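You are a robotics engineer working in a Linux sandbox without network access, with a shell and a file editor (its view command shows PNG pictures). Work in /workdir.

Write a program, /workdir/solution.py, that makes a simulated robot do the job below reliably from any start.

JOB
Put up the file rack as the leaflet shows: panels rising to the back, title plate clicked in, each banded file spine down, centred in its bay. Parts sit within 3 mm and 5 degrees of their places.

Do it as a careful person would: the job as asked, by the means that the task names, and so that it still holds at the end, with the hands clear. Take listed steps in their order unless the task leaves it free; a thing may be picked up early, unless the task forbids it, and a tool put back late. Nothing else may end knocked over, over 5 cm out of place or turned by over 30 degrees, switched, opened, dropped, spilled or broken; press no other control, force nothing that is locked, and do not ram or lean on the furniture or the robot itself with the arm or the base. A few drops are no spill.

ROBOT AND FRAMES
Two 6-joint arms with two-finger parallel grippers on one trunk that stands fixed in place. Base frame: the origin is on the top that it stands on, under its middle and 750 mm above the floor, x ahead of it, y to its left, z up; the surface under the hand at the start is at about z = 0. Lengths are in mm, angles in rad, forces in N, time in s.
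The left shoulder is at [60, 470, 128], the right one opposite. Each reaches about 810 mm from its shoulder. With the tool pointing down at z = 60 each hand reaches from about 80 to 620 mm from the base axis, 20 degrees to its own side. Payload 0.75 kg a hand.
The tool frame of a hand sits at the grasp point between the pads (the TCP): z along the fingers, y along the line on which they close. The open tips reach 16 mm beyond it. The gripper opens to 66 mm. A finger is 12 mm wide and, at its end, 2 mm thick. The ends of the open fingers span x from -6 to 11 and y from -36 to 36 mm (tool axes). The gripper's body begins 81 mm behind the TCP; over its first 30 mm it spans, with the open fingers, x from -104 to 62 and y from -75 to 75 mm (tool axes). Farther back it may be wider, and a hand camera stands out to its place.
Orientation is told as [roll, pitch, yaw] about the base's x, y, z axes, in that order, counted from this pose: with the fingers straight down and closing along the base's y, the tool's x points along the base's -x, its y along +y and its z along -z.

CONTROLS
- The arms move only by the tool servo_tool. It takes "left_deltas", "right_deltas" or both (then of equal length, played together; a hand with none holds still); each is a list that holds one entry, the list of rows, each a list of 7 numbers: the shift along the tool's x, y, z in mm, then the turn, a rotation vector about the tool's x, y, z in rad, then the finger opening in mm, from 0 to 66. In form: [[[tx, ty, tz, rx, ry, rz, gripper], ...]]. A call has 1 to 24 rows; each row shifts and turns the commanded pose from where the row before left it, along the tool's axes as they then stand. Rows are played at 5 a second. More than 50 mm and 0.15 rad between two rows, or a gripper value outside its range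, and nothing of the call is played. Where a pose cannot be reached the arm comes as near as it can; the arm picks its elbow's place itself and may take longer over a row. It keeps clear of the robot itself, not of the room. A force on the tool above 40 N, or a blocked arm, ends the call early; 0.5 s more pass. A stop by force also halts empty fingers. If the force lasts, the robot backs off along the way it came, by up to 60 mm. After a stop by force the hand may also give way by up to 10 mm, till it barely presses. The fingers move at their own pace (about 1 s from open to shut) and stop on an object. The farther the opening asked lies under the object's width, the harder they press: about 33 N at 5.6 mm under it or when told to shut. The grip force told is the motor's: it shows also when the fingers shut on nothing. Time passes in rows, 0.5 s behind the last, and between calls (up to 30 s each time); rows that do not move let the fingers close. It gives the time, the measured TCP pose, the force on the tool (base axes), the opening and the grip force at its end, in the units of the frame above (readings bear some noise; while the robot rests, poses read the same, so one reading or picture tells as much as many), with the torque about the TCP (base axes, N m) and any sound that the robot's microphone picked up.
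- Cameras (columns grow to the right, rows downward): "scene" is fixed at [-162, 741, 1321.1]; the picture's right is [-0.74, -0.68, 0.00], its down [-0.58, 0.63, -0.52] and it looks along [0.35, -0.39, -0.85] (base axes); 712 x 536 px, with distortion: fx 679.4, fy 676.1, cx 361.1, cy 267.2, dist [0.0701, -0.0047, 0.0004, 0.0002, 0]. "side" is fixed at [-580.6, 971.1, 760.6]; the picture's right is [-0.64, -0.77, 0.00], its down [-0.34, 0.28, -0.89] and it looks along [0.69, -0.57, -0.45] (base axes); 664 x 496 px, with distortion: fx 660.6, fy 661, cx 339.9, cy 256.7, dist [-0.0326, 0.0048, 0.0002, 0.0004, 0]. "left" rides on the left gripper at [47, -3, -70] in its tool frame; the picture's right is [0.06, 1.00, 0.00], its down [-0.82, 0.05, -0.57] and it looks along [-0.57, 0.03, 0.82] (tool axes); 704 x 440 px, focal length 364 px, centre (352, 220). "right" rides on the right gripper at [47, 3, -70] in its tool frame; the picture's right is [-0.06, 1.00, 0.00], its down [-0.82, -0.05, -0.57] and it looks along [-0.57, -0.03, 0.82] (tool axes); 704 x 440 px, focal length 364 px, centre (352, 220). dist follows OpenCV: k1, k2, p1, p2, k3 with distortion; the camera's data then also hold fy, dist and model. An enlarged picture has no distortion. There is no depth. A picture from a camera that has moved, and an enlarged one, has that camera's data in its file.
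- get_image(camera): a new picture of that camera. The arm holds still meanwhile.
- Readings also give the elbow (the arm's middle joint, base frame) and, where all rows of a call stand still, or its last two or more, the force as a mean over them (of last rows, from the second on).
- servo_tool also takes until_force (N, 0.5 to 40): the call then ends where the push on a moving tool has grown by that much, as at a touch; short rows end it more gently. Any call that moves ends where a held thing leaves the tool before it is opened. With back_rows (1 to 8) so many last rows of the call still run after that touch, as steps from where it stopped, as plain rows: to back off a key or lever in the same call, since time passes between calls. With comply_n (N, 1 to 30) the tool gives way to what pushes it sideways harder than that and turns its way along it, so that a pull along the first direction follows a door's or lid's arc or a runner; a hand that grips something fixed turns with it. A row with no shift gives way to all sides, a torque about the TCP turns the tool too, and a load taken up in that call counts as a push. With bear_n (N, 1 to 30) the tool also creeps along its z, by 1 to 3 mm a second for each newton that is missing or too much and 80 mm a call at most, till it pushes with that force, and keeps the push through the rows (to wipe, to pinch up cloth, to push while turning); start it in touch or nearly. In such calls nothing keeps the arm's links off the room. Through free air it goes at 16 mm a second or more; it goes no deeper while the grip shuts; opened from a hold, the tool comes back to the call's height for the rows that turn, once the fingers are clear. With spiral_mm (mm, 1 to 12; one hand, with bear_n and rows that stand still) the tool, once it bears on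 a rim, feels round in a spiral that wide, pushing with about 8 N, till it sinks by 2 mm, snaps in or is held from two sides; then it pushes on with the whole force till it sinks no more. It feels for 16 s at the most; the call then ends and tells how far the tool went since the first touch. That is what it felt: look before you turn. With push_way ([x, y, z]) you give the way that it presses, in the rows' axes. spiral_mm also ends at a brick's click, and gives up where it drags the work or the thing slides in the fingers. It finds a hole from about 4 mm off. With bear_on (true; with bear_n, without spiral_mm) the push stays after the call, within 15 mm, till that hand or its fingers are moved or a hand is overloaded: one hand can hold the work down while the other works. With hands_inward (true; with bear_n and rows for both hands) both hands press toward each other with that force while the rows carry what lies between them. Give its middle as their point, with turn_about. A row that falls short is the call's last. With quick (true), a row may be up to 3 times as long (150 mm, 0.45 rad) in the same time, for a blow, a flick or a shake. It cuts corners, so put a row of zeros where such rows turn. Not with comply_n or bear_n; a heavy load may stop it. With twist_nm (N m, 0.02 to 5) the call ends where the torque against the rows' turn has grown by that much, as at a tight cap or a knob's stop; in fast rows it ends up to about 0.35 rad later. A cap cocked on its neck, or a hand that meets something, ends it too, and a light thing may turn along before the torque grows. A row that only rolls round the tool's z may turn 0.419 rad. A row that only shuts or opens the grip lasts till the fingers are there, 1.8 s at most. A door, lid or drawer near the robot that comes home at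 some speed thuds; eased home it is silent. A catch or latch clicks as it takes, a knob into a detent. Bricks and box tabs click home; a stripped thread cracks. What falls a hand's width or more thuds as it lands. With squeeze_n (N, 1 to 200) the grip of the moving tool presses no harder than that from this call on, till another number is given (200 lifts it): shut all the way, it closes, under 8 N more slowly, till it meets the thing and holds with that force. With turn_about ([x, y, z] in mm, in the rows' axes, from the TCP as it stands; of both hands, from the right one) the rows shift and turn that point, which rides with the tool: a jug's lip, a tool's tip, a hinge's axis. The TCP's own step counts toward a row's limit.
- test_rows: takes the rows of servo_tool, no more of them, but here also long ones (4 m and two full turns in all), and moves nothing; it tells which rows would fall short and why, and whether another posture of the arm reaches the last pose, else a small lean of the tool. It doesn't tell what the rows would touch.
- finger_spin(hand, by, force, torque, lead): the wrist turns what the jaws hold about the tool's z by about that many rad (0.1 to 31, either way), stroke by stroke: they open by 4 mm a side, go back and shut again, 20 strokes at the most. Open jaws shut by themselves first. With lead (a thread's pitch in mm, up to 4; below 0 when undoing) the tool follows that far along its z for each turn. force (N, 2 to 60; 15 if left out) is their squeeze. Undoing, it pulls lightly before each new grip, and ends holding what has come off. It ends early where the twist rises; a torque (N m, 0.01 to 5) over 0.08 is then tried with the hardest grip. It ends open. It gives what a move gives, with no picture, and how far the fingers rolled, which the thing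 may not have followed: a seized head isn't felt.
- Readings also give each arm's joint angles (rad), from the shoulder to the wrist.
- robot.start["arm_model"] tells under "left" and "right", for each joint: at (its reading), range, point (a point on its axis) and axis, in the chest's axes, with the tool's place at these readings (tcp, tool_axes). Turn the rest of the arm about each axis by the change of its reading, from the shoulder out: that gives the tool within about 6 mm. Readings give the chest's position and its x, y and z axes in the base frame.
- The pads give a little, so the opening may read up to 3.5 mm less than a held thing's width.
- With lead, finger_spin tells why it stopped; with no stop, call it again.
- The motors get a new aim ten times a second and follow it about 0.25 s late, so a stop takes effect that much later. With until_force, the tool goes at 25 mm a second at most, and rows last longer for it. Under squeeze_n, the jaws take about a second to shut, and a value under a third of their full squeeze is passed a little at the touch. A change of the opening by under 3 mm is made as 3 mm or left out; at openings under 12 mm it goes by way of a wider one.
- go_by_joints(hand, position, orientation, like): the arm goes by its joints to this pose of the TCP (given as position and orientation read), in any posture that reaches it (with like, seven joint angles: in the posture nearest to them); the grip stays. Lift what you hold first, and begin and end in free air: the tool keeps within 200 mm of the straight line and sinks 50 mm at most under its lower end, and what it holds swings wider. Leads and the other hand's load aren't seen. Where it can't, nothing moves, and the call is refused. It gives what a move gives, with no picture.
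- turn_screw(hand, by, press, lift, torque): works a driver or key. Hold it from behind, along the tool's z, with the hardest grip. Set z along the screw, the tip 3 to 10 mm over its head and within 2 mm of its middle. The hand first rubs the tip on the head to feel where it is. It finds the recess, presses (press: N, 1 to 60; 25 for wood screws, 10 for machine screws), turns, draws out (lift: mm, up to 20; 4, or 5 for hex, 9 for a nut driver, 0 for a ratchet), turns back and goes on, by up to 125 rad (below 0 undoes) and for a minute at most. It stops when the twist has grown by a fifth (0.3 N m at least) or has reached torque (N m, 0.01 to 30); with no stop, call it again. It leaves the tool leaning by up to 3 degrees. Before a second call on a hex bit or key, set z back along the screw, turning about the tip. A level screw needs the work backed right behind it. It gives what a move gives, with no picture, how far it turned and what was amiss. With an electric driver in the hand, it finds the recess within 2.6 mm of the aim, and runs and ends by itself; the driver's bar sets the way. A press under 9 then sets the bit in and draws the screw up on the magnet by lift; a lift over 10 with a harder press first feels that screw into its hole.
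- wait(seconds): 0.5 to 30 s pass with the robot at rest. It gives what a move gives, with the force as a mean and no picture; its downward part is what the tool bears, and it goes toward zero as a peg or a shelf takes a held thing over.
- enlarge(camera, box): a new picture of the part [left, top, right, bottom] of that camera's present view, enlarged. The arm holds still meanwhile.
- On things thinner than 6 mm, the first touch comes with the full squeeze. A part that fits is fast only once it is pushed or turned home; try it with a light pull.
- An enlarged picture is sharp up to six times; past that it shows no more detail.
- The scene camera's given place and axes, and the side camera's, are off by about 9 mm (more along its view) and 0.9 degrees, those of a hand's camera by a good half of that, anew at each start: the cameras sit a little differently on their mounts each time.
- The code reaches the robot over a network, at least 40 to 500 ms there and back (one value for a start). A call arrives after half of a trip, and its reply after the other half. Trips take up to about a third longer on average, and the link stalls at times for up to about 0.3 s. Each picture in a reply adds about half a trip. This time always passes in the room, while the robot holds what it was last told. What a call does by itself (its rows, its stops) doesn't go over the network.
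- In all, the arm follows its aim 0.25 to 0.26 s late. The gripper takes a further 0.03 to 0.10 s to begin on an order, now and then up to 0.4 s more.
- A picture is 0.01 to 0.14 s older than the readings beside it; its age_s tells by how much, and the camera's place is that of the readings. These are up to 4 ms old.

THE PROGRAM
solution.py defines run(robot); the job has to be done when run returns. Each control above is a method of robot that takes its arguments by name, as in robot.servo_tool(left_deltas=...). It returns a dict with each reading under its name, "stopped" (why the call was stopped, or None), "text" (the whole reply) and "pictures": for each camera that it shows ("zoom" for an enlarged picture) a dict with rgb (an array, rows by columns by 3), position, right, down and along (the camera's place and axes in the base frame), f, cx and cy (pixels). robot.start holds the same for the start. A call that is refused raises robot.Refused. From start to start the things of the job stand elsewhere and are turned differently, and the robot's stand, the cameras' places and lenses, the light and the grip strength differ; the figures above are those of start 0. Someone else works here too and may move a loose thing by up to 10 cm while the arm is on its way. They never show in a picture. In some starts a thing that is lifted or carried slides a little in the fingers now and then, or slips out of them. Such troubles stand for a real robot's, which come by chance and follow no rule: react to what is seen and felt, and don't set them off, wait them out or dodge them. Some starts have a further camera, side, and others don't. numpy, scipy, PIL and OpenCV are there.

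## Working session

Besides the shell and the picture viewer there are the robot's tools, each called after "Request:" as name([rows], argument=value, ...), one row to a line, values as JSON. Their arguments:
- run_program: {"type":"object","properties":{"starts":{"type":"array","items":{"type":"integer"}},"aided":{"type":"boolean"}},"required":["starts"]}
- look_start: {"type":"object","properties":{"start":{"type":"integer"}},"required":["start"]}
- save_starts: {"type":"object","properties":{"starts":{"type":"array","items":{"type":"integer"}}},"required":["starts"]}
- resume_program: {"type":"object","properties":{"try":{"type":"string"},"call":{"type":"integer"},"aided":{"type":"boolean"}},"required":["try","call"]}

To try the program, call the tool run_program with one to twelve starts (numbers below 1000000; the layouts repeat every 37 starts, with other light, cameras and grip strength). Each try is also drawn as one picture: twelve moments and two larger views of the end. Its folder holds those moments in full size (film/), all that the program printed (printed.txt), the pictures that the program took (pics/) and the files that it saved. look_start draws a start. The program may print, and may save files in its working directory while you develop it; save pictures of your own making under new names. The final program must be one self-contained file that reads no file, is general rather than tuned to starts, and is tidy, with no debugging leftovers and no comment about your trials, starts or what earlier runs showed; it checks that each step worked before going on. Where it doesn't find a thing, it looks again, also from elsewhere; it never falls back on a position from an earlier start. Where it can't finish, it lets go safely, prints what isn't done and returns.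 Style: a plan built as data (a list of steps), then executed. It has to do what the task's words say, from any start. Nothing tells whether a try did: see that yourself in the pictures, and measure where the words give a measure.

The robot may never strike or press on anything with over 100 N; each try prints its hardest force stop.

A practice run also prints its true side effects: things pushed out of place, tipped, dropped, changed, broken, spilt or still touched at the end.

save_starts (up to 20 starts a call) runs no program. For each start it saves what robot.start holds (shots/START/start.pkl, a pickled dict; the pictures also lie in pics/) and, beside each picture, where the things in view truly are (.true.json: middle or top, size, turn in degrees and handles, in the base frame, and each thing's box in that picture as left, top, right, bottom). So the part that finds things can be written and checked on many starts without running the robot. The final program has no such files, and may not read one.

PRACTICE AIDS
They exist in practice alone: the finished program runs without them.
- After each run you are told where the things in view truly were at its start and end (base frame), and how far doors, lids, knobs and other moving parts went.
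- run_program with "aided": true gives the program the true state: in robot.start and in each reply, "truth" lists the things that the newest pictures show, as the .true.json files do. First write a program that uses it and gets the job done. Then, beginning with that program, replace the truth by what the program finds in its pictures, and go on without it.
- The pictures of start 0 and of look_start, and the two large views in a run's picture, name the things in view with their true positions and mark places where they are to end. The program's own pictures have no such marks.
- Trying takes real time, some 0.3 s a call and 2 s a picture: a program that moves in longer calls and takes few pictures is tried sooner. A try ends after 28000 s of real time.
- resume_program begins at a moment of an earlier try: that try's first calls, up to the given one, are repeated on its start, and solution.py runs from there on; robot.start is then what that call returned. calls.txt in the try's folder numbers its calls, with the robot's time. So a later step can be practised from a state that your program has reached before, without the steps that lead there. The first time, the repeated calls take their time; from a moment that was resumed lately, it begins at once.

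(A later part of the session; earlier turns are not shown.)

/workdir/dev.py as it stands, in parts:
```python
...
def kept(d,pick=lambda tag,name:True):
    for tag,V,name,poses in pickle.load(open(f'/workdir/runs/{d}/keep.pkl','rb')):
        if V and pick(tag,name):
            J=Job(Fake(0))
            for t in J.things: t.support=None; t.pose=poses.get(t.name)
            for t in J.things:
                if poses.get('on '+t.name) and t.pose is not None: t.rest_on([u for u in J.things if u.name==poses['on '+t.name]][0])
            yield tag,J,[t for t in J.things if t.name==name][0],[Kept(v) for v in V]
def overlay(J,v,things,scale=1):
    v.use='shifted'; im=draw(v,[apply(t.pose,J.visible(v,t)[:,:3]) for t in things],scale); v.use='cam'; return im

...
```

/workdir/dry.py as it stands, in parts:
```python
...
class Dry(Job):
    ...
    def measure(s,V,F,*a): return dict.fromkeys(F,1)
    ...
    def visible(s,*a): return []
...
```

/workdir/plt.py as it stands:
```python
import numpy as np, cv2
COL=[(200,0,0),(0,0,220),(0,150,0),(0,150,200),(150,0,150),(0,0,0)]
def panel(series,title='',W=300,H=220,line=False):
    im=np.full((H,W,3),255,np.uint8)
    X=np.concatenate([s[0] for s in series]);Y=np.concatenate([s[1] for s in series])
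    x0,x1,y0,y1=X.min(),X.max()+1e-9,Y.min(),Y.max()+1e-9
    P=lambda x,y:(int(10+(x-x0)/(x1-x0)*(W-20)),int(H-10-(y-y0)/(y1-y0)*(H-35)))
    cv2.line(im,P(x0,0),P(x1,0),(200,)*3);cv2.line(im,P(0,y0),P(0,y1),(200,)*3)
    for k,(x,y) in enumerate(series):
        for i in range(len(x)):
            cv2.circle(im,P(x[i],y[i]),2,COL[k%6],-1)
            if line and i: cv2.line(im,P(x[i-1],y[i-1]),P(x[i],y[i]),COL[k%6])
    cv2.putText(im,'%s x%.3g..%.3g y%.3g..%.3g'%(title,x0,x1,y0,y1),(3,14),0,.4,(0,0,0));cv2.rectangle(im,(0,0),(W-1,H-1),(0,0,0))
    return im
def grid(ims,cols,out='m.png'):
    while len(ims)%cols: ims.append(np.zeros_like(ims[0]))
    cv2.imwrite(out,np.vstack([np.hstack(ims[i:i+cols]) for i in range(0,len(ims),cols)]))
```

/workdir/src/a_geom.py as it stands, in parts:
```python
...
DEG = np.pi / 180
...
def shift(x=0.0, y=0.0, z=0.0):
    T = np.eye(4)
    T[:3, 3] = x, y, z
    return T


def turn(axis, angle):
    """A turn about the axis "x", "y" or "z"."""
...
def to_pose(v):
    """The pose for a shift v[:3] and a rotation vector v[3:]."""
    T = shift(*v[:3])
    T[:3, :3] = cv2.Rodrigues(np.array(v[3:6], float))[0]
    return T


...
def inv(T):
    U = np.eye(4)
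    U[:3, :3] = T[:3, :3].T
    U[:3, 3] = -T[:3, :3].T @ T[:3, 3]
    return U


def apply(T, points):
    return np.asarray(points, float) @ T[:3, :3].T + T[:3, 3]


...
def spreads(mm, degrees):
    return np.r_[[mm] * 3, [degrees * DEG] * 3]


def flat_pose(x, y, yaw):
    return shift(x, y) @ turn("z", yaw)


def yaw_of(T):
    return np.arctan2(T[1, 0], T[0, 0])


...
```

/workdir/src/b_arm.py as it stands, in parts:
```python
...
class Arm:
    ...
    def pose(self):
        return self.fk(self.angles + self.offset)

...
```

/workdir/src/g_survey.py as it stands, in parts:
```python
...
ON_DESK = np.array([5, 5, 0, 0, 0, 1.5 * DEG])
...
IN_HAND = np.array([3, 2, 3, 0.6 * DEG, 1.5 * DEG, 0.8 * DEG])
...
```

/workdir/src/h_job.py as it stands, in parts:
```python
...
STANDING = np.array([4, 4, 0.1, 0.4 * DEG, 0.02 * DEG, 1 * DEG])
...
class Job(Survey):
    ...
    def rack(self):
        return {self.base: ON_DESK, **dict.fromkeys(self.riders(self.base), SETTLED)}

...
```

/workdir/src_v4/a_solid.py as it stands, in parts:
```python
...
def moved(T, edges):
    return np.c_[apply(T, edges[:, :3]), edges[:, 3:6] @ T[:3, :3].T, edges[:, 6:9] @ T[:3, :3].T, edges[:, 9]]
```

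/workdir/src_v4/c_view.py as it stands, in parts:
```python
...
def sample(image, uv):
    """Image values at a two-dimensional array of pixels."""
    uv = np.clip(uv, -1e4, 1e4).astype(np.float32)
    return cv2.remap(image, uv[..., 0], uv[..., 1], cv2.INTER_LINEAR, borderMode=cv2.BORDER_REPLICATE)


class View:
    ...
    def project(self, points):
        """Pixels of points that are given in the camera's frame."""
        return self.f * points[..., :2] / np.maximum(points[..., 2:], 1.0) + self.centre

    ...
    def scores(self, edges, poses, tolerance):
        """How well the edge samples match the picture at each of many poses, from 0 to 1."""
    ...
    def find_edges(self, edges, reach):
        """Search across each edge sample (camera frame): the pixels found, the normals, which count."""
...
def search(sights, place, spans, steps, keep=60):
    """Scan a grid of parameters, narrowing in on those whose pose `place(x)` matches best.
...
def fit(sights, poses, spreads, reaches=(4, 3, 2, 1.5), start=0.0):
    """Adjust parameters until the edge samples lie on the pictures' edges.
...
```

View /workdir/m.png

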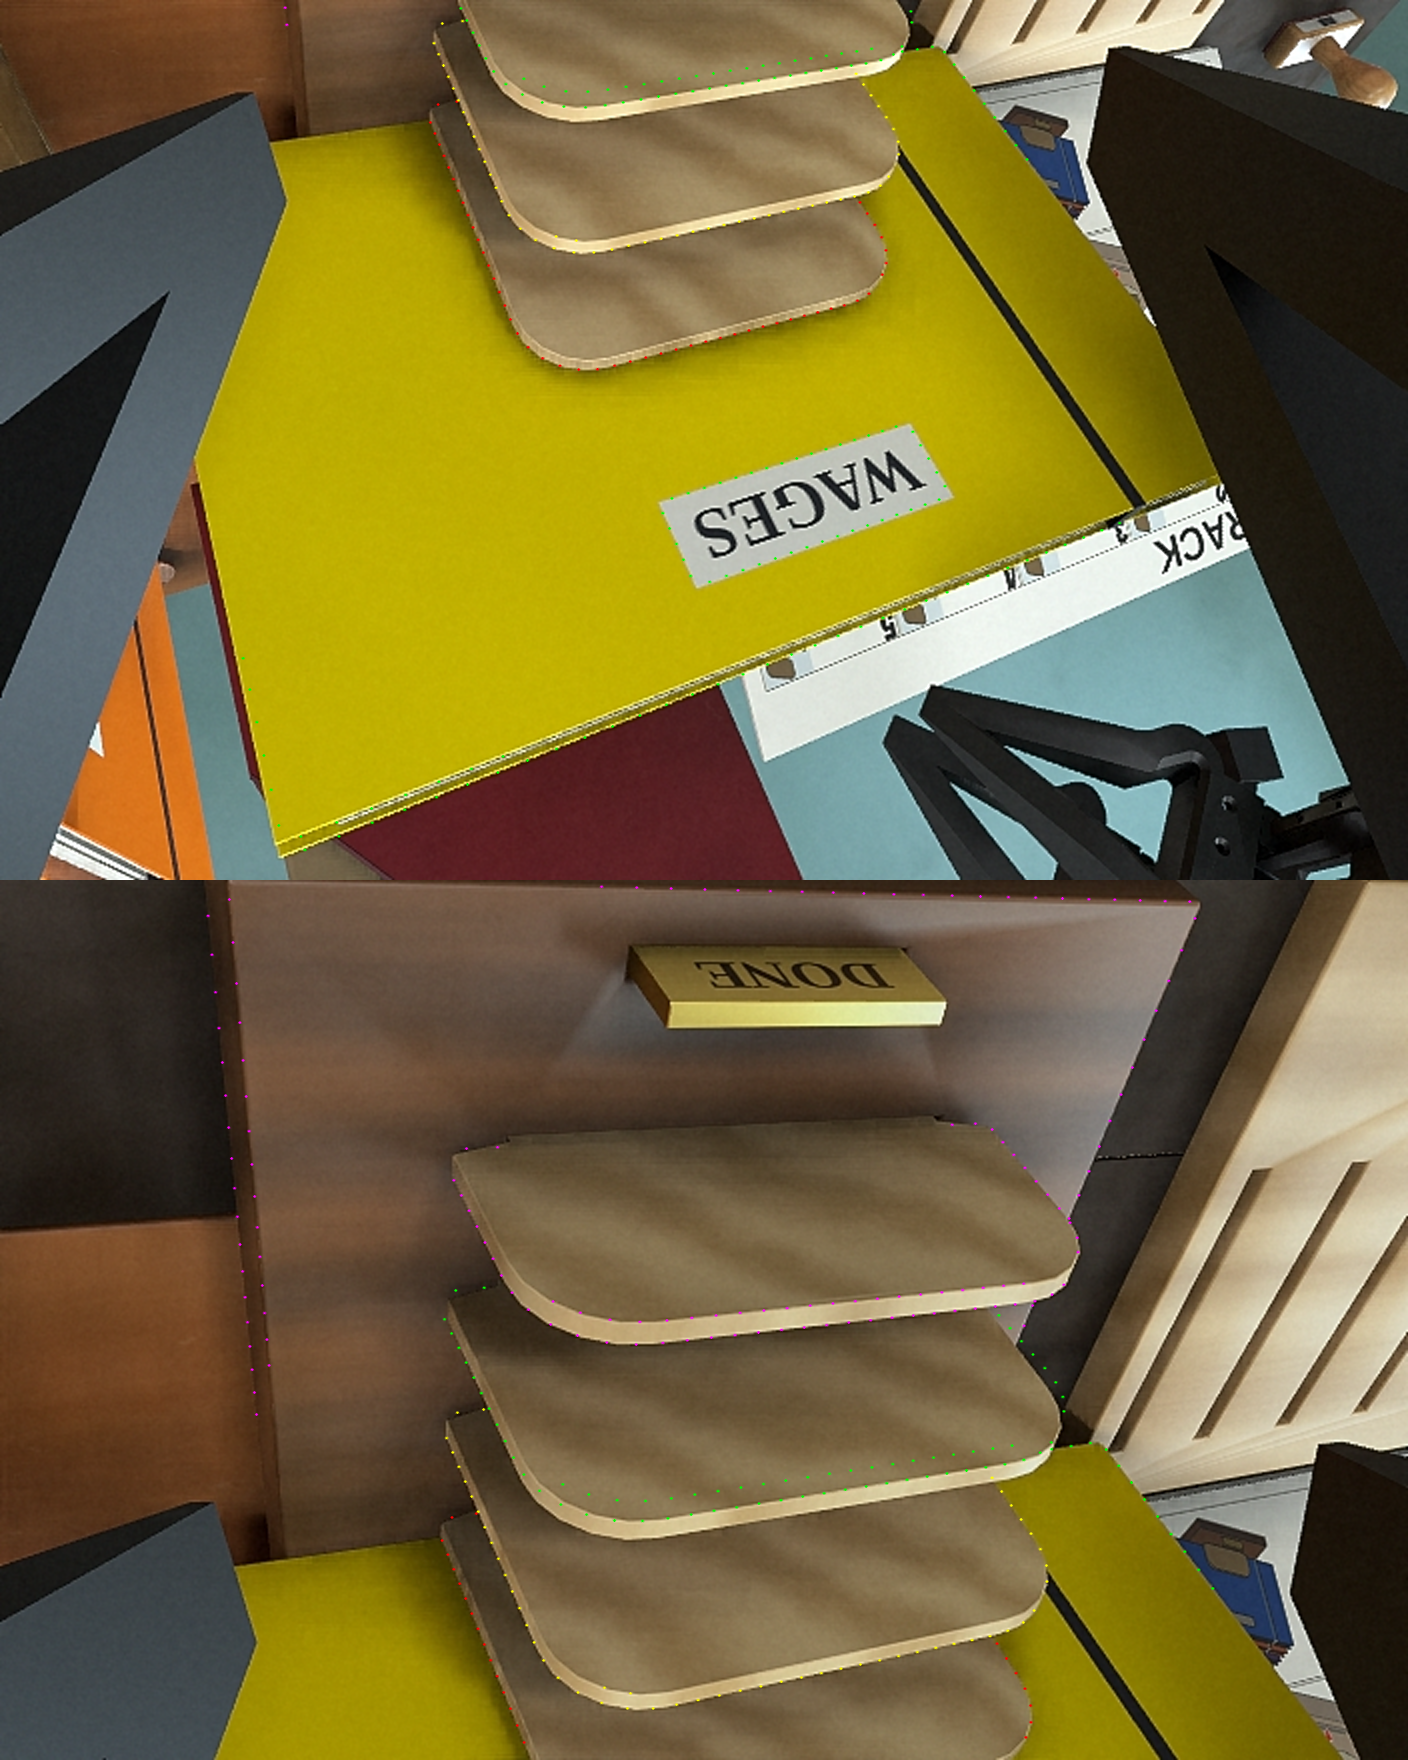

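```bash
cd /workdir && cat > t2.py <<'E'
from dev import *
import sys
def cases(run,tagw='watch'):
    lines=[l for l in open(f'runs/{run}/dev.txt') if re.match(r'  %s (yellow|purple|orange|blue)'%tagw,l)]
    for l,(tag,J,part,V) in zip(lines,kept(run,lambda tag,name: tag==tagw and 'file' in name)):
        err=np.array(re.search(r'err \[([^\]]*)\]',l).group(1).split(),float)
        true=apply(part.pose,(0,0,part.height/2))-J.base.pose[:3,3]-err
        if 'lean' in l: yield J,part,V,true,err
def err(J,part,true): return (apply(part.pose,(0,0,part.height/2))-J.base.pose[:3,3]-true)[:2]
def reset(J):
    for p in J.panels+[J.title]: p.local=p.home
def variants(J,part,V):
    def a(): reset(J); return J.measure(V,{**J.rack(),part:STANDING})
    def b(): reset(J); return J.measure(V,{J.base:ON_DESK,part:STANDING})
    def c():
        reset(J); part.local=flat_pose(*part.local[:2,3],yaw_of(part.local))@shift(z=28); return J.measure(V,{**J.rack(),part:STANDING*[1,1,.1,0,0,1]})
    def d():
        reset(J); part.local=flat_pose(*part.local[:2,3],yaw_of(part.local))@shift(z=28); e=part.edges; part.edges=e[e[:,2]<120]
        r=J.measure(V,{**J.rack(),part:STANDING*[1,1,.1,0,0,1]}); part.edges=e; return r
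    return a,b,c,d
if __name__=='__main__':
  for run in ('024_start40','024_start57','024_start48'):
    R=[]
    for J,part,V,true,e0 in cases(run):
        saved=[(t,t.local) for t in J.things]; row=[e0[:2]]
        for f in variants(J,part,V):
            for t,l in saved: t.local=l
            f(); row.append(err(J,part,true))
        print(part.name[:3],*[np.round(r,1) for r in row],(V[0].cam[:3,3]-J.base.pose[:3,3]).round())
E
python3 t2.py
```

```text
yel [1.9 1.7] [1.3 1.4] [3.5 2.9] [1.6 1.5] [1.9 1.7] [-251. -135.  331.]
yel [2.8 2.3] [2.4 1.5] [3.8 2.9] [2.5 1.5] [2.5 1.9] [-251. -135.  331.]
yel [2.  2.1] [2.2 1.6] [3.3 2.3] [2.3 1.6] [2.1 1.9] [-251. -135.  332.]
pur [2.2 2.3] [2.2 1.5] [2.2 2.3] [2.6 2.2] [1.1 2.2] [-252. -136.  329.]
pur [2.8 1.7] [2.8 1.9] [2.6 2.1] [3. 2.] [2.6 1.9] [-252. -136.  329.]
pur [2.1 1.9] [2.3 1.1] [2.4 2. ] [2.8 1.5] [0.8 2. ] [-253. -136.  329.]
ora [1.6 2.4] [2.9 2.4] [1.1 2.3] [1.3 2.3] [0.6 0.3] [-250. -135.  330.]
ora [2.6 3.3] [2.9 2.8] [1.1 2.4] [2.2 2.9] [2.2 3.2] [-250. -135.  330.]
ora [2.3 3. ] [2.9 2.9] [1.4 2.7] [1.1 2.8] [0.4 0.8] [-250. -135.  330.]
blu [0.2 0.1] [0.7 0.1] [-1.2  0.8] [0.4 0.2] [0.2 0.1] [-250. -136.  330.]
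blu [1.3 2.6] [2.  2.6] [0.1 0.2] [1.3 2.5] [0.4 0.2] [-250. -136.  330.]
blu [ 0.2 -0.3] [ 0.9 -0.2] [-0.2 -0.2] [0.2 0.1] [-0.2 -0.1] [-250. -136.  331.]
blu [ 0.8 -0.4] [ 1.4 -0.3] [ 0.6 -0.4] [ 1.1 -0.2] [ 1.  -0.3] [-249. -136.  331.]
blu [ 0.1 -0.3] [ 0.7 -0.1] [-1.2  0.5] [ 0.7 -0.1] [ 0.7 -0.2] [-249. -136.  331.]
blu [-0.  -0.2] [1.1 1.9] [-1.   1.5] [0.1 1.2] [-0.8  0.2] [-250. -136.  331.]
yel [4.  0.5] [ 2.6 -0.2] [ 3.  -0.2] [ 2.7 -0.2] [4.  0.8] [-251. -170.  329.]
yel [3.7 0.9] [2.2 0.1] [2.9 0.4] [2.3 0.1] [3.7 1.1] [-251. -169.  328.]
yel [3.4 0.9] [1.8 0.1] [3.2 0.7] [ 1.9 -0. ] [3.9 1.7] [-251. -169.  328.]
pur [3.5 1. ] [3.  0.5] [3.6 0.7] [3.1 0.5] [2.1 0.2] [-250. -166.  327.]
pur [4.9 1.8] [3.9 1.3] [4.3 1.4] [4.1 1.3] [4.4 1.3] [-250. -166.  326.]
pur [3.9 1. ] [2.  1.1] [1.9 0.7] [2.2 0.9] [3.2 0.5] [-250. -166.  326.]
pur [3.5 0.4] [2.9 0.1] [3.5 0.4] [3.1 0.2] [3.  0.2] [-250. -166.  325.]
ora [ 2.4 -0.3] [2.8 1.6] [2.5 1.5] [1.6 1. ] [ 1.3 -0.2] [-253. -168.  326.]
ora [2.5 0.8] [2.4 0.8] [2.5 0.8] [2.2 0.8] [ 1.7 -0.6] [-252. -167.  326.]
ora [2.8 1. ] [2.2 0.5] [2.4 0.5] [2.3 0.5] [2.6 1.4] [-253. -167.  325.]
ora [1.9 1.3] [1.9 1.3] [2.1 1.3] [0.9 1.5] [0.6 1.4] [-253. -167.  325.]
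blu [1.8 1. ] [1.8 1.1] [1.8 1.1] [2.2 1.6] [2.2 2.1] [-251. -169.  328.]
blu [2.  0.5] [1.9 0.5] [1.8 0.3] [2.  0.5] [ 1.6 -1. ] [-251. -169.  326.]
blu [1.9 1.7] [1.5 1.2] [1.5 1. ] [1.6 1.2] [1.9 2.8] [-252. -169.  326.]
blu [0.4 1.8] [1.3 2.6] [1.1 2.2] [-0.2  1.6] [-0.8 -0.3] [-252. -168.  326.]
yel [ 5.9 -2.5] [ 4.2 -1.3] [ 7.6 -2. ] [ 4.3 -1.2] [ 2.8 -1.2] [-253. -104.  331.]
yel [ 4.2 -1.6] [ 3.8 -1.2] [ 6.6 -2.3] [ 4.  -1.1] [ 3.7 -1.1] [-252. -104.  331.]
yel [ 4.4 -2.6] [ 3.8 -2.2] [ 4.3 -2.4] [ 3.9 -2.2] [ 6.4 -2.4] [-253. -104.  330.]
yel [ 2.8 -3.9] [ 2.6 -3.8] [ 5.1 -2.5] [ 2.5 -3.7] [ 3.7 -1.7] [-253. -104.  330.]
yel [-7.9 -3.1] [-7.3 -3. ] [-8.5 -3. ] [-7.9 -2.8] [-6.5 -3. ] [-253. -104.  330.]
yel [1.9 1. ] [1.1 0. ] [1.8 0.9] [1.4 0.5] [ 1.7 -0.5] [-252. -103.  329.]
yel [2.7 0.8] [2.1 0.4] [2.1 0.3] [2.4 0.3] [ 2.  -0.4] [-252. -103.  329.]
pur [ 2.3 -1. ] [ 1.1 -0.5] [ 2.5 -1.1] [ 0.7 -0.6] [ 0.6 -0.7] [-249. -106.  333.]
pur [ 3. -1.] [ 2.4 -0.9] [ 3.2 -1.9] [1.4 0.3] [ 3.9 -0.9] [-249. -106.  333.]
pur [ 3.6 -1.1] [ 2.7 -0.6] [ 3.5 -1.1] [ 4.  -0.9] [ 4.1 -0.9] [-249. -105.  333.]
pur [ 2.7 -0.4] [ 1.7 -0.1] [ 2.7 -1.3] [ 2.9 -0.4] [ 2.9 -0.2] [-249. -105.  333.]
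pur [ 2.7 -0.3] [1.5 0.3] [ 2.9 -1. ] [ 1.1 -0.1] [0.8 0. ] [-249. -105.  333.]
pur [ 1.8 -0.8] [ 1.2 -0.4] [ 1.1 -0.6] [ 0.7 -0.6] [ 0.6 -0.6] [-249. -105.  332.]
pur [ 2.7 -0.6] [ 2.1 -0.2] [ 3.1 -0.6] [ 2.2 -0.2] [ 2.3 -0.3] [-249. -105.  332.]
pur [ 3.8 -0.2] [ 3.6 -0. ] [ 4.8 -1.7] [1.8 0. ] [1.4 0.2] [-249. -105.  332.]
ora [ 1.3 -0.1] [1.2 0.3] [1.1 0.3] [0.8 0.4] [0.6 0.3] [-251. -103.  332.]
ora [1.7 0.4] [1.2 0.2] [1.5 1. ] [1.3 0.2] [ 1.  -0.4] [-252. -103.  332.]
ora [ 2. -1.] [ 1.9 -0.3] [ 1.7 -0.3] [ 2.  -0.5] [ 2.  -0.2] [-250. -103.  331.]
ora [ 2.3 -0.5] [2.2 0.3] [2.2 0.4] [1.7 0.4] [ 3.  -0.4] [-252. -103.  331.]
ora [0.4 0.2] [0.3 0.2] [0.5 0.3] [0.5 0.1] [ 0.6 -0. ] [-252. -103.  331.]
ora [ -0.9 -11.1] [ -1.3 -11. ] [ -0.9 -12.4] [ -0.4 -12.5] [  0.7 -12.1] [-252. -102.  330.]
ora [ 2.6 -0.7] [ 2.2 -0.3] [ 1.7 -0.1] [1.9 0. ] [ 1.1 -0.4] [-252. -102.  330.]
ora [ 2.3 -0.8] [ 1.4 -0.2] [0.3 0. ] [0.5 0.5] [ 0.3 -0.1] [-252. -102.  330.]
blu [ 0.7 -0.4] [0.8 0.4] [0.6 1.2] [0.8 0.4] [0.7 0.3] [-248. -106.  333.]
blu [0.9 0.9] [1.2 0.8] [0.4 1.6] [1.5 0.7] [1.4 0.3] [-248. -105.  333.]
blu [-1.4 -0.7] [-1.9 -0.2] [-1.  -0.3] [0.3 0. ] [ 0.1 -0.5] [-249. -105.  333.]
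```

```bash
cd /workdir && cat > t3.py <<'E'
from t2 import *
def groups(t,e):
    if t.kind=='file':
        n=np.where(abs(e[:,0])>179,np.where(e[:,0]>0,'endL','endR'),np.where(e[:,2]<1,'bot',np.where(e[:,2]>234,'top',np.where(abs(e[:,0])>49.9,'labS',np.where(e[:,2]>194,'labT','labB')))))
        return np.char.add(n,np.where(e[:,1]>0,'n','f'))
    if t.kind=='base':
        n=np.where(e[:,0]<-119.9,'Bfront',np.where(e[:,1]<-119.9,'Bright',np.where(e[:,1]>119.9,'Bleft','Bx')))
        return np.char.add(n,np.where(e[:,2]>20,'t','b'))
    n=np.where(e[:,2]>t.height-1,'top',np.where(abs(e[:,0])>t.length/2-.1,np.where(e[:,0]>0,'R','L'),'o'))
    return np.char.add(np.char.add(t.name[:3],n),np.where(e[:,1]>0,'f','n'))
from collections import defaultdict
for run in ('024_start40','024_start57','024_start48'):
  G=defaultdict(list); X=[]
  for J,part,V,true,e0 in cases(run):
    if abs(e0).max()>6: continue
    reset(J)
    part.pose=flat_pose(*(J.base.pose[:2,3]+true[:2]),yaw_of(part.pose))@shift(z=28)
    things=[J.base,part]+J.panels+[J.title]
    pairs=[(v,t,e) for v in V for t in things if len(e:=J.visible(v,t))>=8]
    cam=V[0].cam
    def poses(x):
        P={t:t.pose for t in things}
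        P[part]=part.pose@turn('z',x[6])
        for k,p in enumerate(J.panels): P[p]=p.pose@to_pose([x[7+3*k],x[8+3*k],0,x[9+3*k],0,0])
        return [inv(cam@to_pose(x[:6]))@P[t] for v,t,e in pairs]
    x,sh=fit([(v,e) for v,t,e in pairs],poses,np.r_[spreads(6,1.5),.02,[.4,.4,.3*DEG]*5],(8,6,4,3,2,1.5))
    X.append(np.r_[apply(cam,x[:3])-cam[:3,3],np.degrees(x[3:6])])
    for (v,t,e),P in zip(pairs,poses(x)):
        here=moved(P,e); found,normal,good=v.find_edges(here,3)
        r=((found-v.project(here[:,:3]))*normal).sum(1)*here[:,2]/v.f
        for g in set(groups(t,e)):
            m=(groups(t,e)==g)&good
            if m.sum()>2: G[g].append(np.median(r[m]))
  print(run,np.mean(X,0),np.std(X,0))
  print(' '.join('%s %.1f±%.1f'%(g,np.median(r),np.std(r)) for g,r in sorted(G.items()) if len(r)>3 and 'o'!=g[3]))
E
python3 t3.py
```

```text
024_start40 [ 2.   -1.45 -0.7   0.17  0.16  0.07] [1.71 0.57 1.72 0.39 0.18 0.13]
110Ln -0.0±0.1 110Rf -0.0±0.0 110topf -0.0±0.0 110topn -0.0±0.1 130Ln -0.2±0.1 130Rf -0.0±0.0 130topf -0.0±0.0 150Ln -0.1±0.1 150Rf 0.0±0.0 90 Ln 0.0±0.1 90 Rf 0.0±0.0 90 topf -0.0±0.1 90 topn -0.0±0.1 Bleftt -0.2±0.2 Brightb -0.1±0.1 botn -0.0±0.4 endLn -0.0±0.5 endRn -0.5±0.4 labBn -0.2±0.4 labSn 0.0±0.3 labTn 0.8±0.4 titLn -0.3±0.3 titRf -0.3±0.2 tittopf -0.1±0.1 tittopn 0.1±0.1 topf -0.0±0.2 topn 0.1±0.4
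024_start57 [ 0.55 -0.29 -0.28  0.12  0.09  0.08] [1.13 0.42 1.   0.26 0.09 0.1 ]
110Ln -0.1±0.1 110Rf -0.0±0.0 110topf 0.0±0.0 110topn -0.0±0.1 130Ln 0.1±0.2 130Rf -0.0±0.1 130topf -0.0±0.0 150Ln -0.1±0.1 150Rf 0.0±0.0 90 Ln -0.1±0.1 90 Rf 0.0±0.0 90 topf -0.0±0.0 90 topn -0.0±0.1 Bleftt -0.5±0.2 Brightb -0.1±0.1 Brightt -0.2±0.2 botn -0.2±0.4 endLn 0.0±0.2 endRn 0.2±0.4 labBn -0.3±0.5 labSn 0.3±0.2 labTn 0.6±0.5 titLn -0.5±0.2 titRf -0.1±0.1 tittopf -0.0±0.2 tittopn 0.4±0.2 topf -0.0±0.1 topn 0.1±0.2
024_start48 [ 1.68 -1.56 -0.2   0.31  0.2   0.11] [1.32 0.77 0.98 0.23 0.08 0.07]
110Ln -0.1±0.1 110Rf 0.0±0.0 110topf 0.0±0.0 110topn -0.1±0.1 130Ln 0.0±0.2 130Rf -0.0±0.0 130topf -0.0±0.0 150Ln 0.4±0.3 150Rf 0.0±0.1 150topf -0.3±0.1 90 Ln 0.2±0.1 90 Rf 0.0±0.0 90 topf -0.0±0.1 90 topn 0.0±0.1 Bleftt -0.1±0.1 Brightt -0.1±0.3 botn -0.2±0.5 endLn 0.0±0.3 endRn -0.1±0.6 labBn -0.7±0.4 labSn -0.1±0.7 labTn 1.0±0.5 titLn -0.2±0.1 titRf -0.2±0.1 tittopf -0.1±0.1 tittopn 0.2±0.1 topf 0.1±0.1 topn 0.1±0.3
```

```bash
cd /workdir && sed -i "s/ and 'o'!=g\[3\]/ and g[0] not in '19'/" t3.py && python3 t3.py; cat > t4.py <<'E'
import t2, dev, sys
from t2 import *
import dev
def run_all(label,cam,reset_=True,up=False,runs=('024_start40','024_start57','024_start48')):
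    out=[]
    for J,part,V,true,e0 in CASES:
        saved=[(t,t.local) for t in J.things]; e=part.edges
        if reset_: reset(J)
        lab=(e[:,2]>170)&(e[:,2]<215)&(abs(e[:,0])<51)
        if label is None: part.edges=e[~lab]
        else: part.edges=e+np.outer(lab,[0,0,label,0,0,0,0,0,0,0])
        sp=dev.spreads
        dev.spreads=lambda a,b: sp(*cam) if (a,b)==(1.2,.3) else sp(a,b)
        J.measure(V,{**J.rack(),part:STANDING})
        dev.spreads=sp
        out.append(err(J,part,true)); part.edges=e
        for t,l in saved: t.local=l
    out=np.array(out); print(label,cam,'mean',out.mean(0),'std',out.std(0),'max',abs(out).max(0),'byfile',[out[[c[1].name[0]==k for c in CASES],0].mean().round(1) for k in 'ypob'])
CASES=[c for run in ('024_start40','024_start57','024_start48') for c in cases(run) if abs(c[4]).max()<5]
for label in (0,.7,None):
    for cam in ((1.2,.3),(4,1)): run_all(label,cam)
E
python3 t4.py
```

```text
024_start40 [ 2.   -1.45 -0.7   0.17  0.16  0.07] [1.71 0.57 1.72 0.39 0.18 0.13]
Bleftt -0.2±0.2 Brightb -0.1±0.1 botn -0.0±0.4 endLn -0.0±0.5 endRn -0.5±0.4 labBn -0.2±0.4 labSn 0.0±0.3 labTn 0.8±0.4 titLn -0.3±0.3 titRf -0.3±0.2 tittopf -0.1±0.1 tittopn 0.1±0.1 topf -0.0±0.2 topn 0.1±0.4
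024_start57 [ 0.55 -0.29 -0.28  0.12  0.09  0.08] [1.13 0.42 1.   0.26 0.09 0.1 ]
Bfrontt 0.1±0.1 Bleftt -0.5±0.2 Brightb -0.1±0.1 Brightt -0.2±0.2 botn -0.2±0.4 endLn 0.0±0.2 endRn 0.2±0.4 labBn -0.3±0.5 labSn 0.3±0.2 labTn 0.6±0.5 titLn -0.5±0.2 titRf -0.1±0.1 tittopf -0.0±0.2 tittopn 0.4±0.2 topf -0.0±0.1 topn 0.1±0.2
024_start48 [ 1.68 -1.56 -0.2   0.31  0.2   0.11] [1.32 0.77 0.98 0.23 0.08 0.07]
Bfrontt 0.0±0.3 Bleftt -0.1±0.1 Brightt -0.1±0.3 botn -0.2±0.5 endLn 0.0±0.3 endRn -0.1±0.6 labBn -0.7±0.4 labSn -0.1±0.7 labTn 1.0±0.5 titLn -0.2±0.1 titRf -0.2±0.1 tittopf -0.1±0.1 tittopn 0.2±0.1 topf 0.1±0.1 topn 0.1±0.3
0 (1.2, 0.3) mean [1.94 0.48] std [0.99 1.19] max [3.92 3.81] byfile [np.float64(2.4), np.float64(2.4), np.float64(2.0), np.float64(1.0)]
0 (4, 1) mean [1.91 0.39] std [0.98 1.14] max [3.99 3.77] byfile [np.float64(2.3), np.float64(2.3), np.float64(2.1), np.float64(1.0)]
0.7 (1.2, 0.3) mean [1.17 0.25] std [0.82 1.01] max [2.95 3.06] byfile [np.float64(1.0), np.float64(1.6), np.float64(1.5), np.float64(0.5)]
0.7 (4, 1) mean [1.08 0.11] std [0.77 0.83] max [2.58 2.78] byfile [np.float64(0.9), np.float64(1.4), np.float64(1.5), np.float64(0.4)]
None (1.2, 0.3) mean [1.39 0.17] std [1.15 1.15] max [4.03 3.41] byfile [np.float64(1.1), np.float64(2.1), np.float64(1.9), np.float64(0.3)]
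None (4, 1) mean [1.3  0.13] std [1.19 1.08] max [4.09 3.4 ] byfile [np.float64(0.9), np.float64(1.8), np.float64(1.9), np.float64(0.3)]
```

```bash
cd /workdir && cat runs/024_start63/printed.txt | head -20; grep -v '^    ' runs/024_start63/dev.txt | cut -c1-150 | sed -n '17,34p;62,110p'
```

```text
Could not make room for the files: the base is not where it was.
Could not make room for the files: the base stands too near to the stand.
Could not fetch the yellow file: the right arm was stopped: stopped in row 7 (right hand): the held thing left the tool; the comma
Could not fetch the yellow file: the right arm was stopped: stopped in row 8 (right hand): the force on the tool passed its limit
Could not fetch the yellow file: the right arm was stopped: stopped in row 8 (right hand): the force on the tool passed its limit
Could not fetch the yellow file: the right arm was stopped: stopped in row 6 (right hand): the force on the tool passed its limit

== find the title plate 0 46 90.2 15
  found title  sh 0.00/0.91 err [ 1.2  1.2 -0.2] t0
== mark off the rest of the desk 0 50 103.5 18
== make room for the files 0 50 103.5 18
  room base sh 0.27/0.27 err [91.4 -1.7]
Could not make room for the files: the base is not where it was.
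== make room for the files 1 56 114.8 18
  post base sh 0.22/0.22 err [91.7 -1.2]
  POST base sh 0.94/0.94 err [ 0.3 -1.7]
  post base sh 0.99/0.99 err [ 0.5 -1.2]
  room base sh 0.83/0.83 err [-1.2 -1.4]
  post base sh 0.99/0.99 err [ 0.1 -0.8]
Could not make room for the files: the base stands too near to the stand.
== make room for the files 2 83 168.8 19
  post base sh 0.99/0.99 err [ 0.3 -1.2]
== put in the 170 mm panel 0 85 171.1 19
  hover [1.] 170 mm sh 0.00/1.00 err [-1.4 -2.3 -0.1] t4
  post base sh 0.98/0.98 err [ 0.2 -1.5]
  watch title  sh 0.95/0.99 err [-0.1  1.3 -0.1] t0 lean 30000 fault [-0.68  0.17 -0.09] [-0.37 -0.3   0.  ]
== click the title plate in 0 249 452.7 33
== straighten the panels 0 249 452.7 33
  post base sh 0.93/0.93 err [ 1.1 -3.5]
  watch 170 mm sh 1.00/0.98 err [ 0.7  0.1 -0.1] t3 lean 30000 fault [ 0.14  3.68 -0.07] [-2.61  0.02 -0.08]
  watch 170 mm sh 0.98/0.99 err [ 1.   0.2 -0. ] t0 lean 00000 fault [ 0.14  0.04 -0.04] [-0.01  0.26 -0.06]
  watch 150 mm sh 0.99/0.99 err [0.2 0.4 1. ] t0 lean 00000 fault [0.6  0.19 1.02] [-0.05  0.26 -0.  ]
== fetch the yellow file 0 271 484.8 35
  hover [0.98 0.98 0.98] yellow sh 0.00/0.98 err [-4.  -0.6  0.1] t0
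   #285 ['stopped in row 7 (right hand): the held thing left the tool; the commanded pose is now the measured one']
Could not fetch the yellow file: the right arm was stopped: stopped in row 7 (right hand): the held thing left the tool; the commanded pose is now the
== fetch the yellow file 1 289 517.1 36
  files [0.08 0.06 0.01 0.05] [0.   0.69 0.79 0.75 0.84]
  found yellow err [20.1 -8.7  0.2] t0
  found purple err [-4.5  0.2 -0.4] t0
  found orange err [-0.9 -1.  -1.1] t0
  found blue f err [-4.9  0.3 -0.8] t0
  hover [0.83 0.96 1.  ] yellow sh 0.00/0.83 err [20.8 -9.   0.4] t0
   #315 ['stopped in row 8 (right hand): the force on the tool passed its limit at 40 N (the readings are from after the stop); the commanded pose is 
Could not fetch the yellow file: the right arm was stopped: stopped in row 8 (right hand): the force on the tool passed its limit at 40 N (the reading
== fetch the yellow file 2 318 582.3 46
   #321 ['stopped in row 8 (right hand): the force on the tool passed its limit at 40 N (the readings are from after the stop); the commanded pose is 
Could not fetch the yellow file: the right arm was stopped: stopped in row 8 (right hand): the force on the tool passed its limit at 40 N (the reading
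== fetch the yellow file 3 324 592.6 46
   #331 ['stopped in row 6 (right hand): the force on the tool passed its limit at 40 N (the readings are from after the stop); the commanded pose is 
Could not fetch the yellow file: the right arm was stopped: stopped in row 6 (right hand): the force on the tool passed its limit at 40 N (the reading
   #341 ["stopped in row 6 (right hand): the force on the tool changed by as much as was asked; the commanded pose now lies on the row's line, as far 
Not done: fetch the yellow file; put in the yellow file; fetch the purple file; put in the purple file; fetch the orange file; put in the orange file;
```

```bash
cd /workdir && grep -n '90 mm panel 0' runs/024_start38/dev.txt; sed -n '/== put in the 90 mm panel 0/,$p' runs/024_start38/dev.txt | cut -c1-150 | head -40;  sed -n '/== put in the 90 mm panel 0/,$p' runs/024_start55/dev.txt | cut -c1-150 | head -24
```

```text
53:== put in the 90 mm panel 0 182 355.9 30
== put in the 90 mm panel 0 182 355.9 30
  hover [1.] 90 mm  sh 0.00/1.00 err [ 0.9 -0.7 -0.1] t0
  post base sh 0.92/0.92 err [-2.2 -0.8]
  watch 90 mm  sh 0.82/0.80 err [-3.5 -2.6 11.6] t6 fault [-5.72 -3.49 31.6 ] [-1.75  5.26  0.36]
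    enter [ 8.56  0.26 26.17] [12.99  2.55 24.15] [12.12  1.39 24.34]
  watch 90 mm  sh 0.85/0.51 err [-4.3 -0.4  9.4] t10 fault [-12.87  -3.26  25.42] [-1.3  -3.61  0.01]
Could not put in the 90 mm panel: the 90 mm panel or the base is not where it should be.
== put in the 90 mm panel 1 210 407.8 32
  post base sh 0.91/0.91 err [-1.9 -1.3]
  watch 90 mm  sh 0.92/0.50 err [-4.8  0.1  7.7] t10 fault [-0.31  4.22 36.73] [0.8  0.1  0.09]
Could not put in the 90 mm panel: the 90 mm panel or the base is not where it should be.
== put in the 90 mm panel 2 216 413.9 32
  post base sh 0.86/0.86 err [-2.1 -1.2]
  watch 90 mm  sh 0.93/0.93 err [-6.4 -2.6  5.9] t6 fault [ 1.31 -0.45 36.88] [ 0.22  5.38 -0.07]
    enter [ 4.67  0.83 25.01] [ 8.93  2.02 23.58] [ 7.94  2.35 22.99]
  watch 90 mm  sh 0.94/0.95 err [-7.8 -2.9  6.8] t3 fault [-2.36 -1.82 37.77] [-0.83  1.21  0.5 ]
    enter [ 6.93 -0.17 25.72] [ 7.93  2.48 25.05] [ 7.76  1.52 24.5 ]
  watch 90 mm  sh 0.92/0.88 err [-6.3 -2.3  5.7] t4 fault [-6.94  0.71 28.75] [ 1.23  1.63 -0.09]
    enter [ 5.86  1.8  24.79] [ 9.57  4.22 24.09] [10.02  2.62 23.83]
Could not put in the 90 mm panel: the 90 mm panel does not find its slot.
== put in the 90 mm panel 3 250 473.2 35
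  post base sh 0.91/0.91 err [-1.9 -1.3]
  watch 90 mm  sh 0.94/0.86 err [-9.9 -3.4 10. ] t3 fault [-2.82 -5.85 34.03] [-1.39  2.43  0.07]
    enter [ 6.92  2.12 27.49] [ 8.89  5.97 26.81] [ 9.53  5.84 26.09]
  watch 90 mm  sh 0.94/0.86 err [-9.4 -4.3  8.8] t5 fault [-3.94  0.6  29.77] [ 0.73  1.01 -0.75]
    enter [ 6.22  1.69 26.39] [ 8.06  4.52 25.43] [10.08  3.98 24.16]
  watch 90 mm  sh 0.94/0.83 err [-9.1 -3.   8.3] t4 fault [-4.3  -1.11 29.29] [-0.1   1.31 -0.51]
    enter [ 6.56 -0.28 25.89] [ 8.23  2.2  25.31] [ 8.84  2.66 24.46]
Could not put in the 90 mm panel: the 90 mm panel does not find its slot.
   #290 ["stopped in row 7 (left hand): the force on the tool changed by as much as was asked; the commanded pose now lies on the row's line, as far a
Not done: put in the 90 mm panel; put in the title plate; click the title plate in; straighten the panels; fetch the yellow file; put in the yellow fi
== put in the 90 mm panel 0 194 377.7 28
  hover [1.] 90 mm  sh 0.00/1.00 err [-2.7  1.3 -0.5] t0
   #202 ['stopped in row 7 (left hand): the held thing left the tool; the commanded pose is now the measured one']
Could not put in the 90 mm panel: the left arm was stopped: stopped in row 7 (left hand): the held thing left the tool; the commanded pose is now the 
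== put in the 90 mm panel 1 206 401.1 29
  panels (0,) [0.75 0.56]
  found 90 mm  err [-69.3 -40.8  -7.2] t8
  post base sh 0.94/0.94 err [2.  3.1]
  watch 90 mm  sh 0.84/0.59 err [ -79.6 -271.9  -19. ] t8 fault [ 23.65  -0.71 -14.  ] [-0.17  0.06  0.02]
Could not put in the 90 mm panel: the 90 mm panel is not to be found.
== put in the 90 mm panel 2 220 421.5 31
  panels (0,) [0.79 0.53]
  found 90 mm  err [-69.4 -38.2  -7.2] t8
  post base sh 0.94/0.94 err [2.4 2.8]
  watch 90 mm  sh 0.82/0.63 err [ -79.  -273.9  -19. ] t8 fault [ 25.72  -0.12 -14.  ] [0.56 0.05 0.16]
Could not put in the 90 mm panel: the 90 mm panel is not between the fingers.
== put in the 90 mm panel 3 245 463.7 34
  post base sh 0.93/0.93 err [2.7 3.4]
  watch 90 mm  sh 0.81/0.66 err [ -78.3 -273.2  -18.5] t8 fault [ 24.22  -0.34 -13.48] [ 0.89 -0.09  0.03]
Could not put in the 90 mm panel: the 90 mm panel is not between the fingers.
Not done: put in the 90 mm panel; put in the title plate; click the title plate in; straighten the panels; fetch the yellow file; put in the yellow fi
```

```bash
cd /workdir && cat > t1.py <<'E'
from dev import *
L=[x for x in kept('024_start38',lambda tag,name: tag in('watch','hover') and '90' in name)]
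print(len(L))
ims=[]
for k in (0,1,2,4):
    tag,J,part,V=L[k]
    ims.append(overlay(J,V[0],[part,J.base]+J.panels[:4],1))
grid(ims,2)
E
python3 t1.py
```

```text
9
```

View /workdir/m.png

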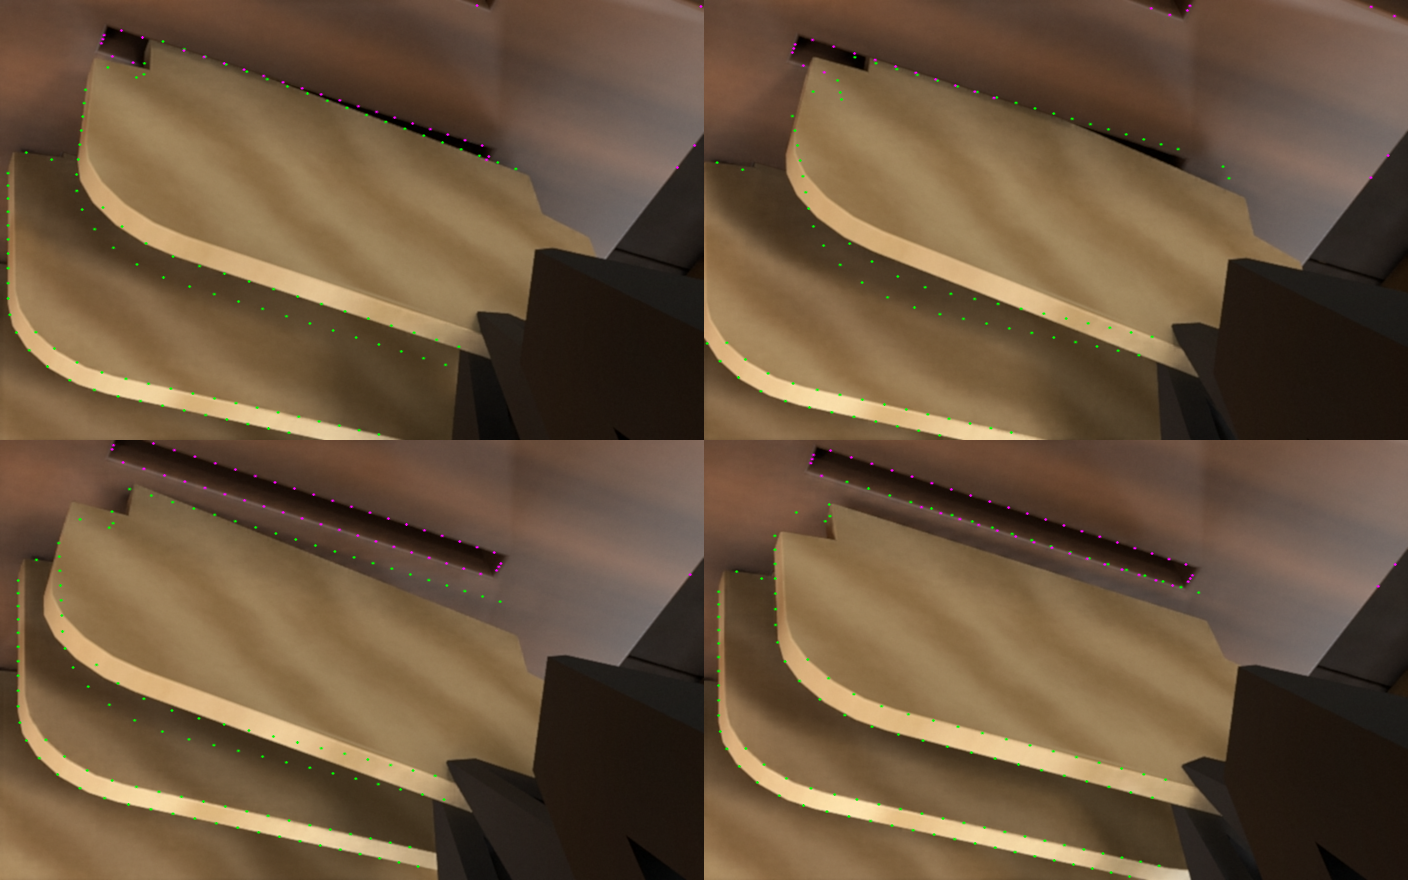

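```bash
cd /workdir && cat > t5.py <<'E'
from dev import *
import sys
def profiles(view,edges,reach):
    uv = view.project(edges[:, :3])
    normal = np.cross(edges[:, :3], edges[:, 3:6])
    normal = normal[:, :2] * np.sign((normal * edges[:, 6:9]).sum(1, keepdims=True) + 1e-9)
    normal /= norm(normal, axis=1, keepdims=True) + 1e-9
    s = np.arange(-np.ceil(reach) - 3, np.ceil(reach) + 3.01, 0.5)
    line, along = uv[:, None] + normal[:, None] * s[:, None], normal[:, None, ::-1] * [-1, 1]
    shades = view.rgb + np.float32(18)
    out=[]
    for ks in ((-2,-1,0,1,2),range(-4,5)):
        profile = np.mean([sample(shades, line + k * along) for k in ks], axis=0)
        slope = 2 * gaussian_filter1d(profile / profile.mean(1, keepdims=True), 1.6, axis=1, order=1)
        out.append(np.where(edges[:, 9:] != 0, edges[:, 9:] * slope.mean(2), np.sqrt((slope ** 2).mean(2))))
    return s,out
def metrics(J,part,V):
    M=[];W=[]
    for v in V:
        e=J.visible(v,part)
        if len(e)<8: continue
        v.use='shifted'
        here=moved(inv(v.pose)@part.pose,e); scale=max(1,.6*v.f/np.median(here[:,2]))
        s,(a,b)=profiles(v,here,1.5*scale); m=[]
        for st in (a,b):
            crest=(st>=np.roll(st,1,1))&(st>=np.roll(st,-1,1))
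            pk=(st*crest*(abs(s)<=scale)).max(1)
            m+=[np.mean(pk>t) for t in (.008,.012,.018)]
        m.append(v.scores(e,part.pose[None],.6)[0]); v.use='cam'
        M.append(m);W.append(len(e))
    return np.average(M,0,W) if M else np.zeros(7)
if __name__=='__main__':
  rng=np.random.default_rng(0); R=[]
  for run in sorted(os.path.basename(d) for d in glob.glob('runs/024*')):
    lines=[l for l in open(f'runs/{run}/dev.txt') if re.match(r'  (watch|hover)',l)]
    for l,(tag,J,part,V) in zip(lines,kept(run,lambda tag,name: tag.startswith(('watch','hover')))):
        e=np.array(re.search(r'err \[([^\]]*)\]',l).group(1).split(),float)
        bad=('38' in run or '55' in run) and '90' in part.name and tag=='watch' or abs(e).max()>12
        R.append((run,tag[:5],part.kind,'bad' if bad else 'ok',metrics(J,part,V)))
        if not bad:
            P=part.pose; part.pose=P@to_pose(np.r_[rng.choice([-1,1],3)*rng.uniform(4,10,3),0,rng.normal()*2*DEG,0])
            J.measure(V,{part:IN_HAND}); 
            d=norm(apply(part.pose,(0,0,part.height/2))-apply(P,(0,0,part.height/2)))
            if d>5: R.append((run,tag[:5],part.kind,'syn',metrics(J,part,V)))
  pickle.dump(R,open('met.pkl','wb'))
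  for tag in ('watch','hover'):
    for kind in ('panel','title','file'):
      for c in ('ok','bad','syn'):
        A=np.array([r[4] for r in R if r[1:4]==(tag,kind,c)])
        if len(A): print(tag,kind,c,len(A),*[np.percentile(A,p,0) for p in ((0,10,50) if c=='ok' else (100,90,50))])
E
time python3 t5.py
```

```text
watch panel ok 68 [0.73 0.69 0.65 0.75 0.7  0.65 0.59] [0.93 0.92 0.91 0.93 0.92 0.91 0.72] [0.98 0.98 0.98 0.98 0.98 0.98 0.83]
watch panel bad 12 [0.96 0.95 0.95 0.96 0.95 0.95 0.8 ] [0.92 0.91 0.88 0.9  0.89 0.89 0.76] [0.81 0.78 0.75 0.79 0.77 0.74 0.66]
watch panel syn 65 [1.   1.   1.   1.   0.99 0.99 0.84] [0.81 0.75 0.73 0.79 0.76 0.71 0.61] [0.59 0.48 0.39 0.55 0.46 0.39 0.29]
watch title ok 8 [0.99 0.99 0.99 0.99 0.99 0.99 0.83] [0.99 0.99 0.99 0.99 0.99 0.99 0.84] [1.   1.   1.   1.   1.   1.   0.86]
watch title syn 8 [0.98 0.98 0.98 0.97 0.97 0.97 0.83] [0.97 0.96 0.92 0.95 0.93 0.88 0.72] [0.75 0.65 0.58 0.71 0.64 0.57 0.39]
watch file ok 90 [0.53 0.37 0.29 0.44 0.34 0.26 0.2 ] [0.78 0.78 0.77 0.78 0.77 0.77 0.6 ] [0.91 0.91 0.9  0.91 0.91 0.91 0.73]
watch file syn 90 [0.95 0.94 0.94 0.94 0.94 0.94 0.8 ] [0.77 0.68 0.64 0.71 0.64 0.61 0.49] [0.61 0.51 0.38 0.54 0.45 0.38 0.26]
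hover panel ok 30 [0.87 0.87 0.86 0.9  0.89 0.87 0.69] [0.98 0.98 0.96 0.98 0.98 0.98 0.71] [1.   1.   1.   1.   1.   1.   0.83]
hover panel syn 30 [0.91 0.86 0.82 0.89 0.86 0.86 0.68] [0.8  0.76 0.73 0.8  0.79 0.71 0.51] [0.64 0.56 0.5  0.61 0.53 0.46 0.32]
hover title ok 4 [0.9  0.9  0.9  0.88 0.88 0.88 0.73] [0.92 0.92 0.91 0.9  0.9  0.9  0.75] [0.98 0.98 0.96 0.97 0.97 0.96 0.79]
hover title syn 4 [0.87 0.83 0.57 0.81 0.79 0.53 0.42] [0.85 0.78 0.52 0.79 0.74 0.51 0.42] [0.78 0.61 0.42 0.71 0.55 0.44 0.37]
hover file ok 25 [0.81 0.81 0.81 0.8  0.8  0.8  0.7 ] [0.85 0.85 0.85 0.85 0.85 0.85 0.72] [0.98 0.98 0.98 0.98 0.98 0.98 0.81]
hover file bad 1 [0.83 0.8  0.8  0.85 0.85 0.83 0.65] [0.83 0.8  0.8  0.85 0.85 0.83 0.65] [0.83 0.8  0.8  0.85 0.85 0.83 0.65]
hover file syn 25 [0.93 0.91 0.89 0.89 0.88 0.85 0.56] [0.89 0.85 0.81 0.86 0.84 0.8  0.54] [0.78 0.72 0.66 0.73 0.67 0.66 0.46]
real	0m45.151s
user	0m45.626s
sys	0m1.386s
```

```bash
cd /workdir && sed -n '198,205p' runs/024_start55/calls.txt | cut -c1-420; echo; sed -n '282,287p' runs/024_start63/calls.txt | cut -c1-420; ls runs/024_start55/film; grep -E 'Could|^   #|==' runs/024_start48/dev.txt | sed -n '14,60p' | cut -c1-150
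```

```text
198 387.6 s servo_tool
199 389.7 s servo_tool
200 391.3 s servo_tool
201 393.6 s servo_tool
202 396.3 s servo_tool
203 397.5 s servo_tool
204 398.8 s servo_tool
205 401.1 s servo_tool

282 509.9 s servo_tool
283 511.5 s servo_tool
284 513.6 s servo_tool
285 516.0 s servo_tool
286 517.1 s servo_tool
287 518.2 s servo_tool
00_0s.png
01_31s.png
02_57s.png
03_83s.png
04_118s.png
05_149s.png
06_177s.png
07_220s.png
08_274s.png
09_342s.png
10_408s.png
11_503s.png
== click the title plate in 0 244 461.3 35
== straighten the panels 0 244 461.3 35
== fetch the yellow file 0 263 493.0 39
== put in the yellow file 0 282 499.4 55
Could not put in the yellow file: the yellow file does not stand in the middle of its bay.
== put in the yellow file 1 337 643.5 59
Could not put in the yellow file: the yellow file is not between the fingers.
== put in the yellow file 2 358 681.5 60
== fetch the purple file 0 388 720.9 63
== put in the purple file 0 407 730.5 67
Could not put in the purple file: the purple file does not stand in the middle of its bay.
== put in the purple file 1 468 869.0 71
== fetch the orange file 0 506 918.6 75
== put in the orange file 0 529 928.7 84
Could not put in the orange file: the orange file does not stand in the middle of its bay.
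== put in the orange file 1 587 1068.9 88
Could not put in the orange file: the orange file or the base is not where it should be.
== put in the orange file 2 614 1109.8 91
== fetch the blue file 0 633 1127.5 93
== put in the blue file 0 653 1137.7 96
== clear the hands 0 697 1246.4 100
```

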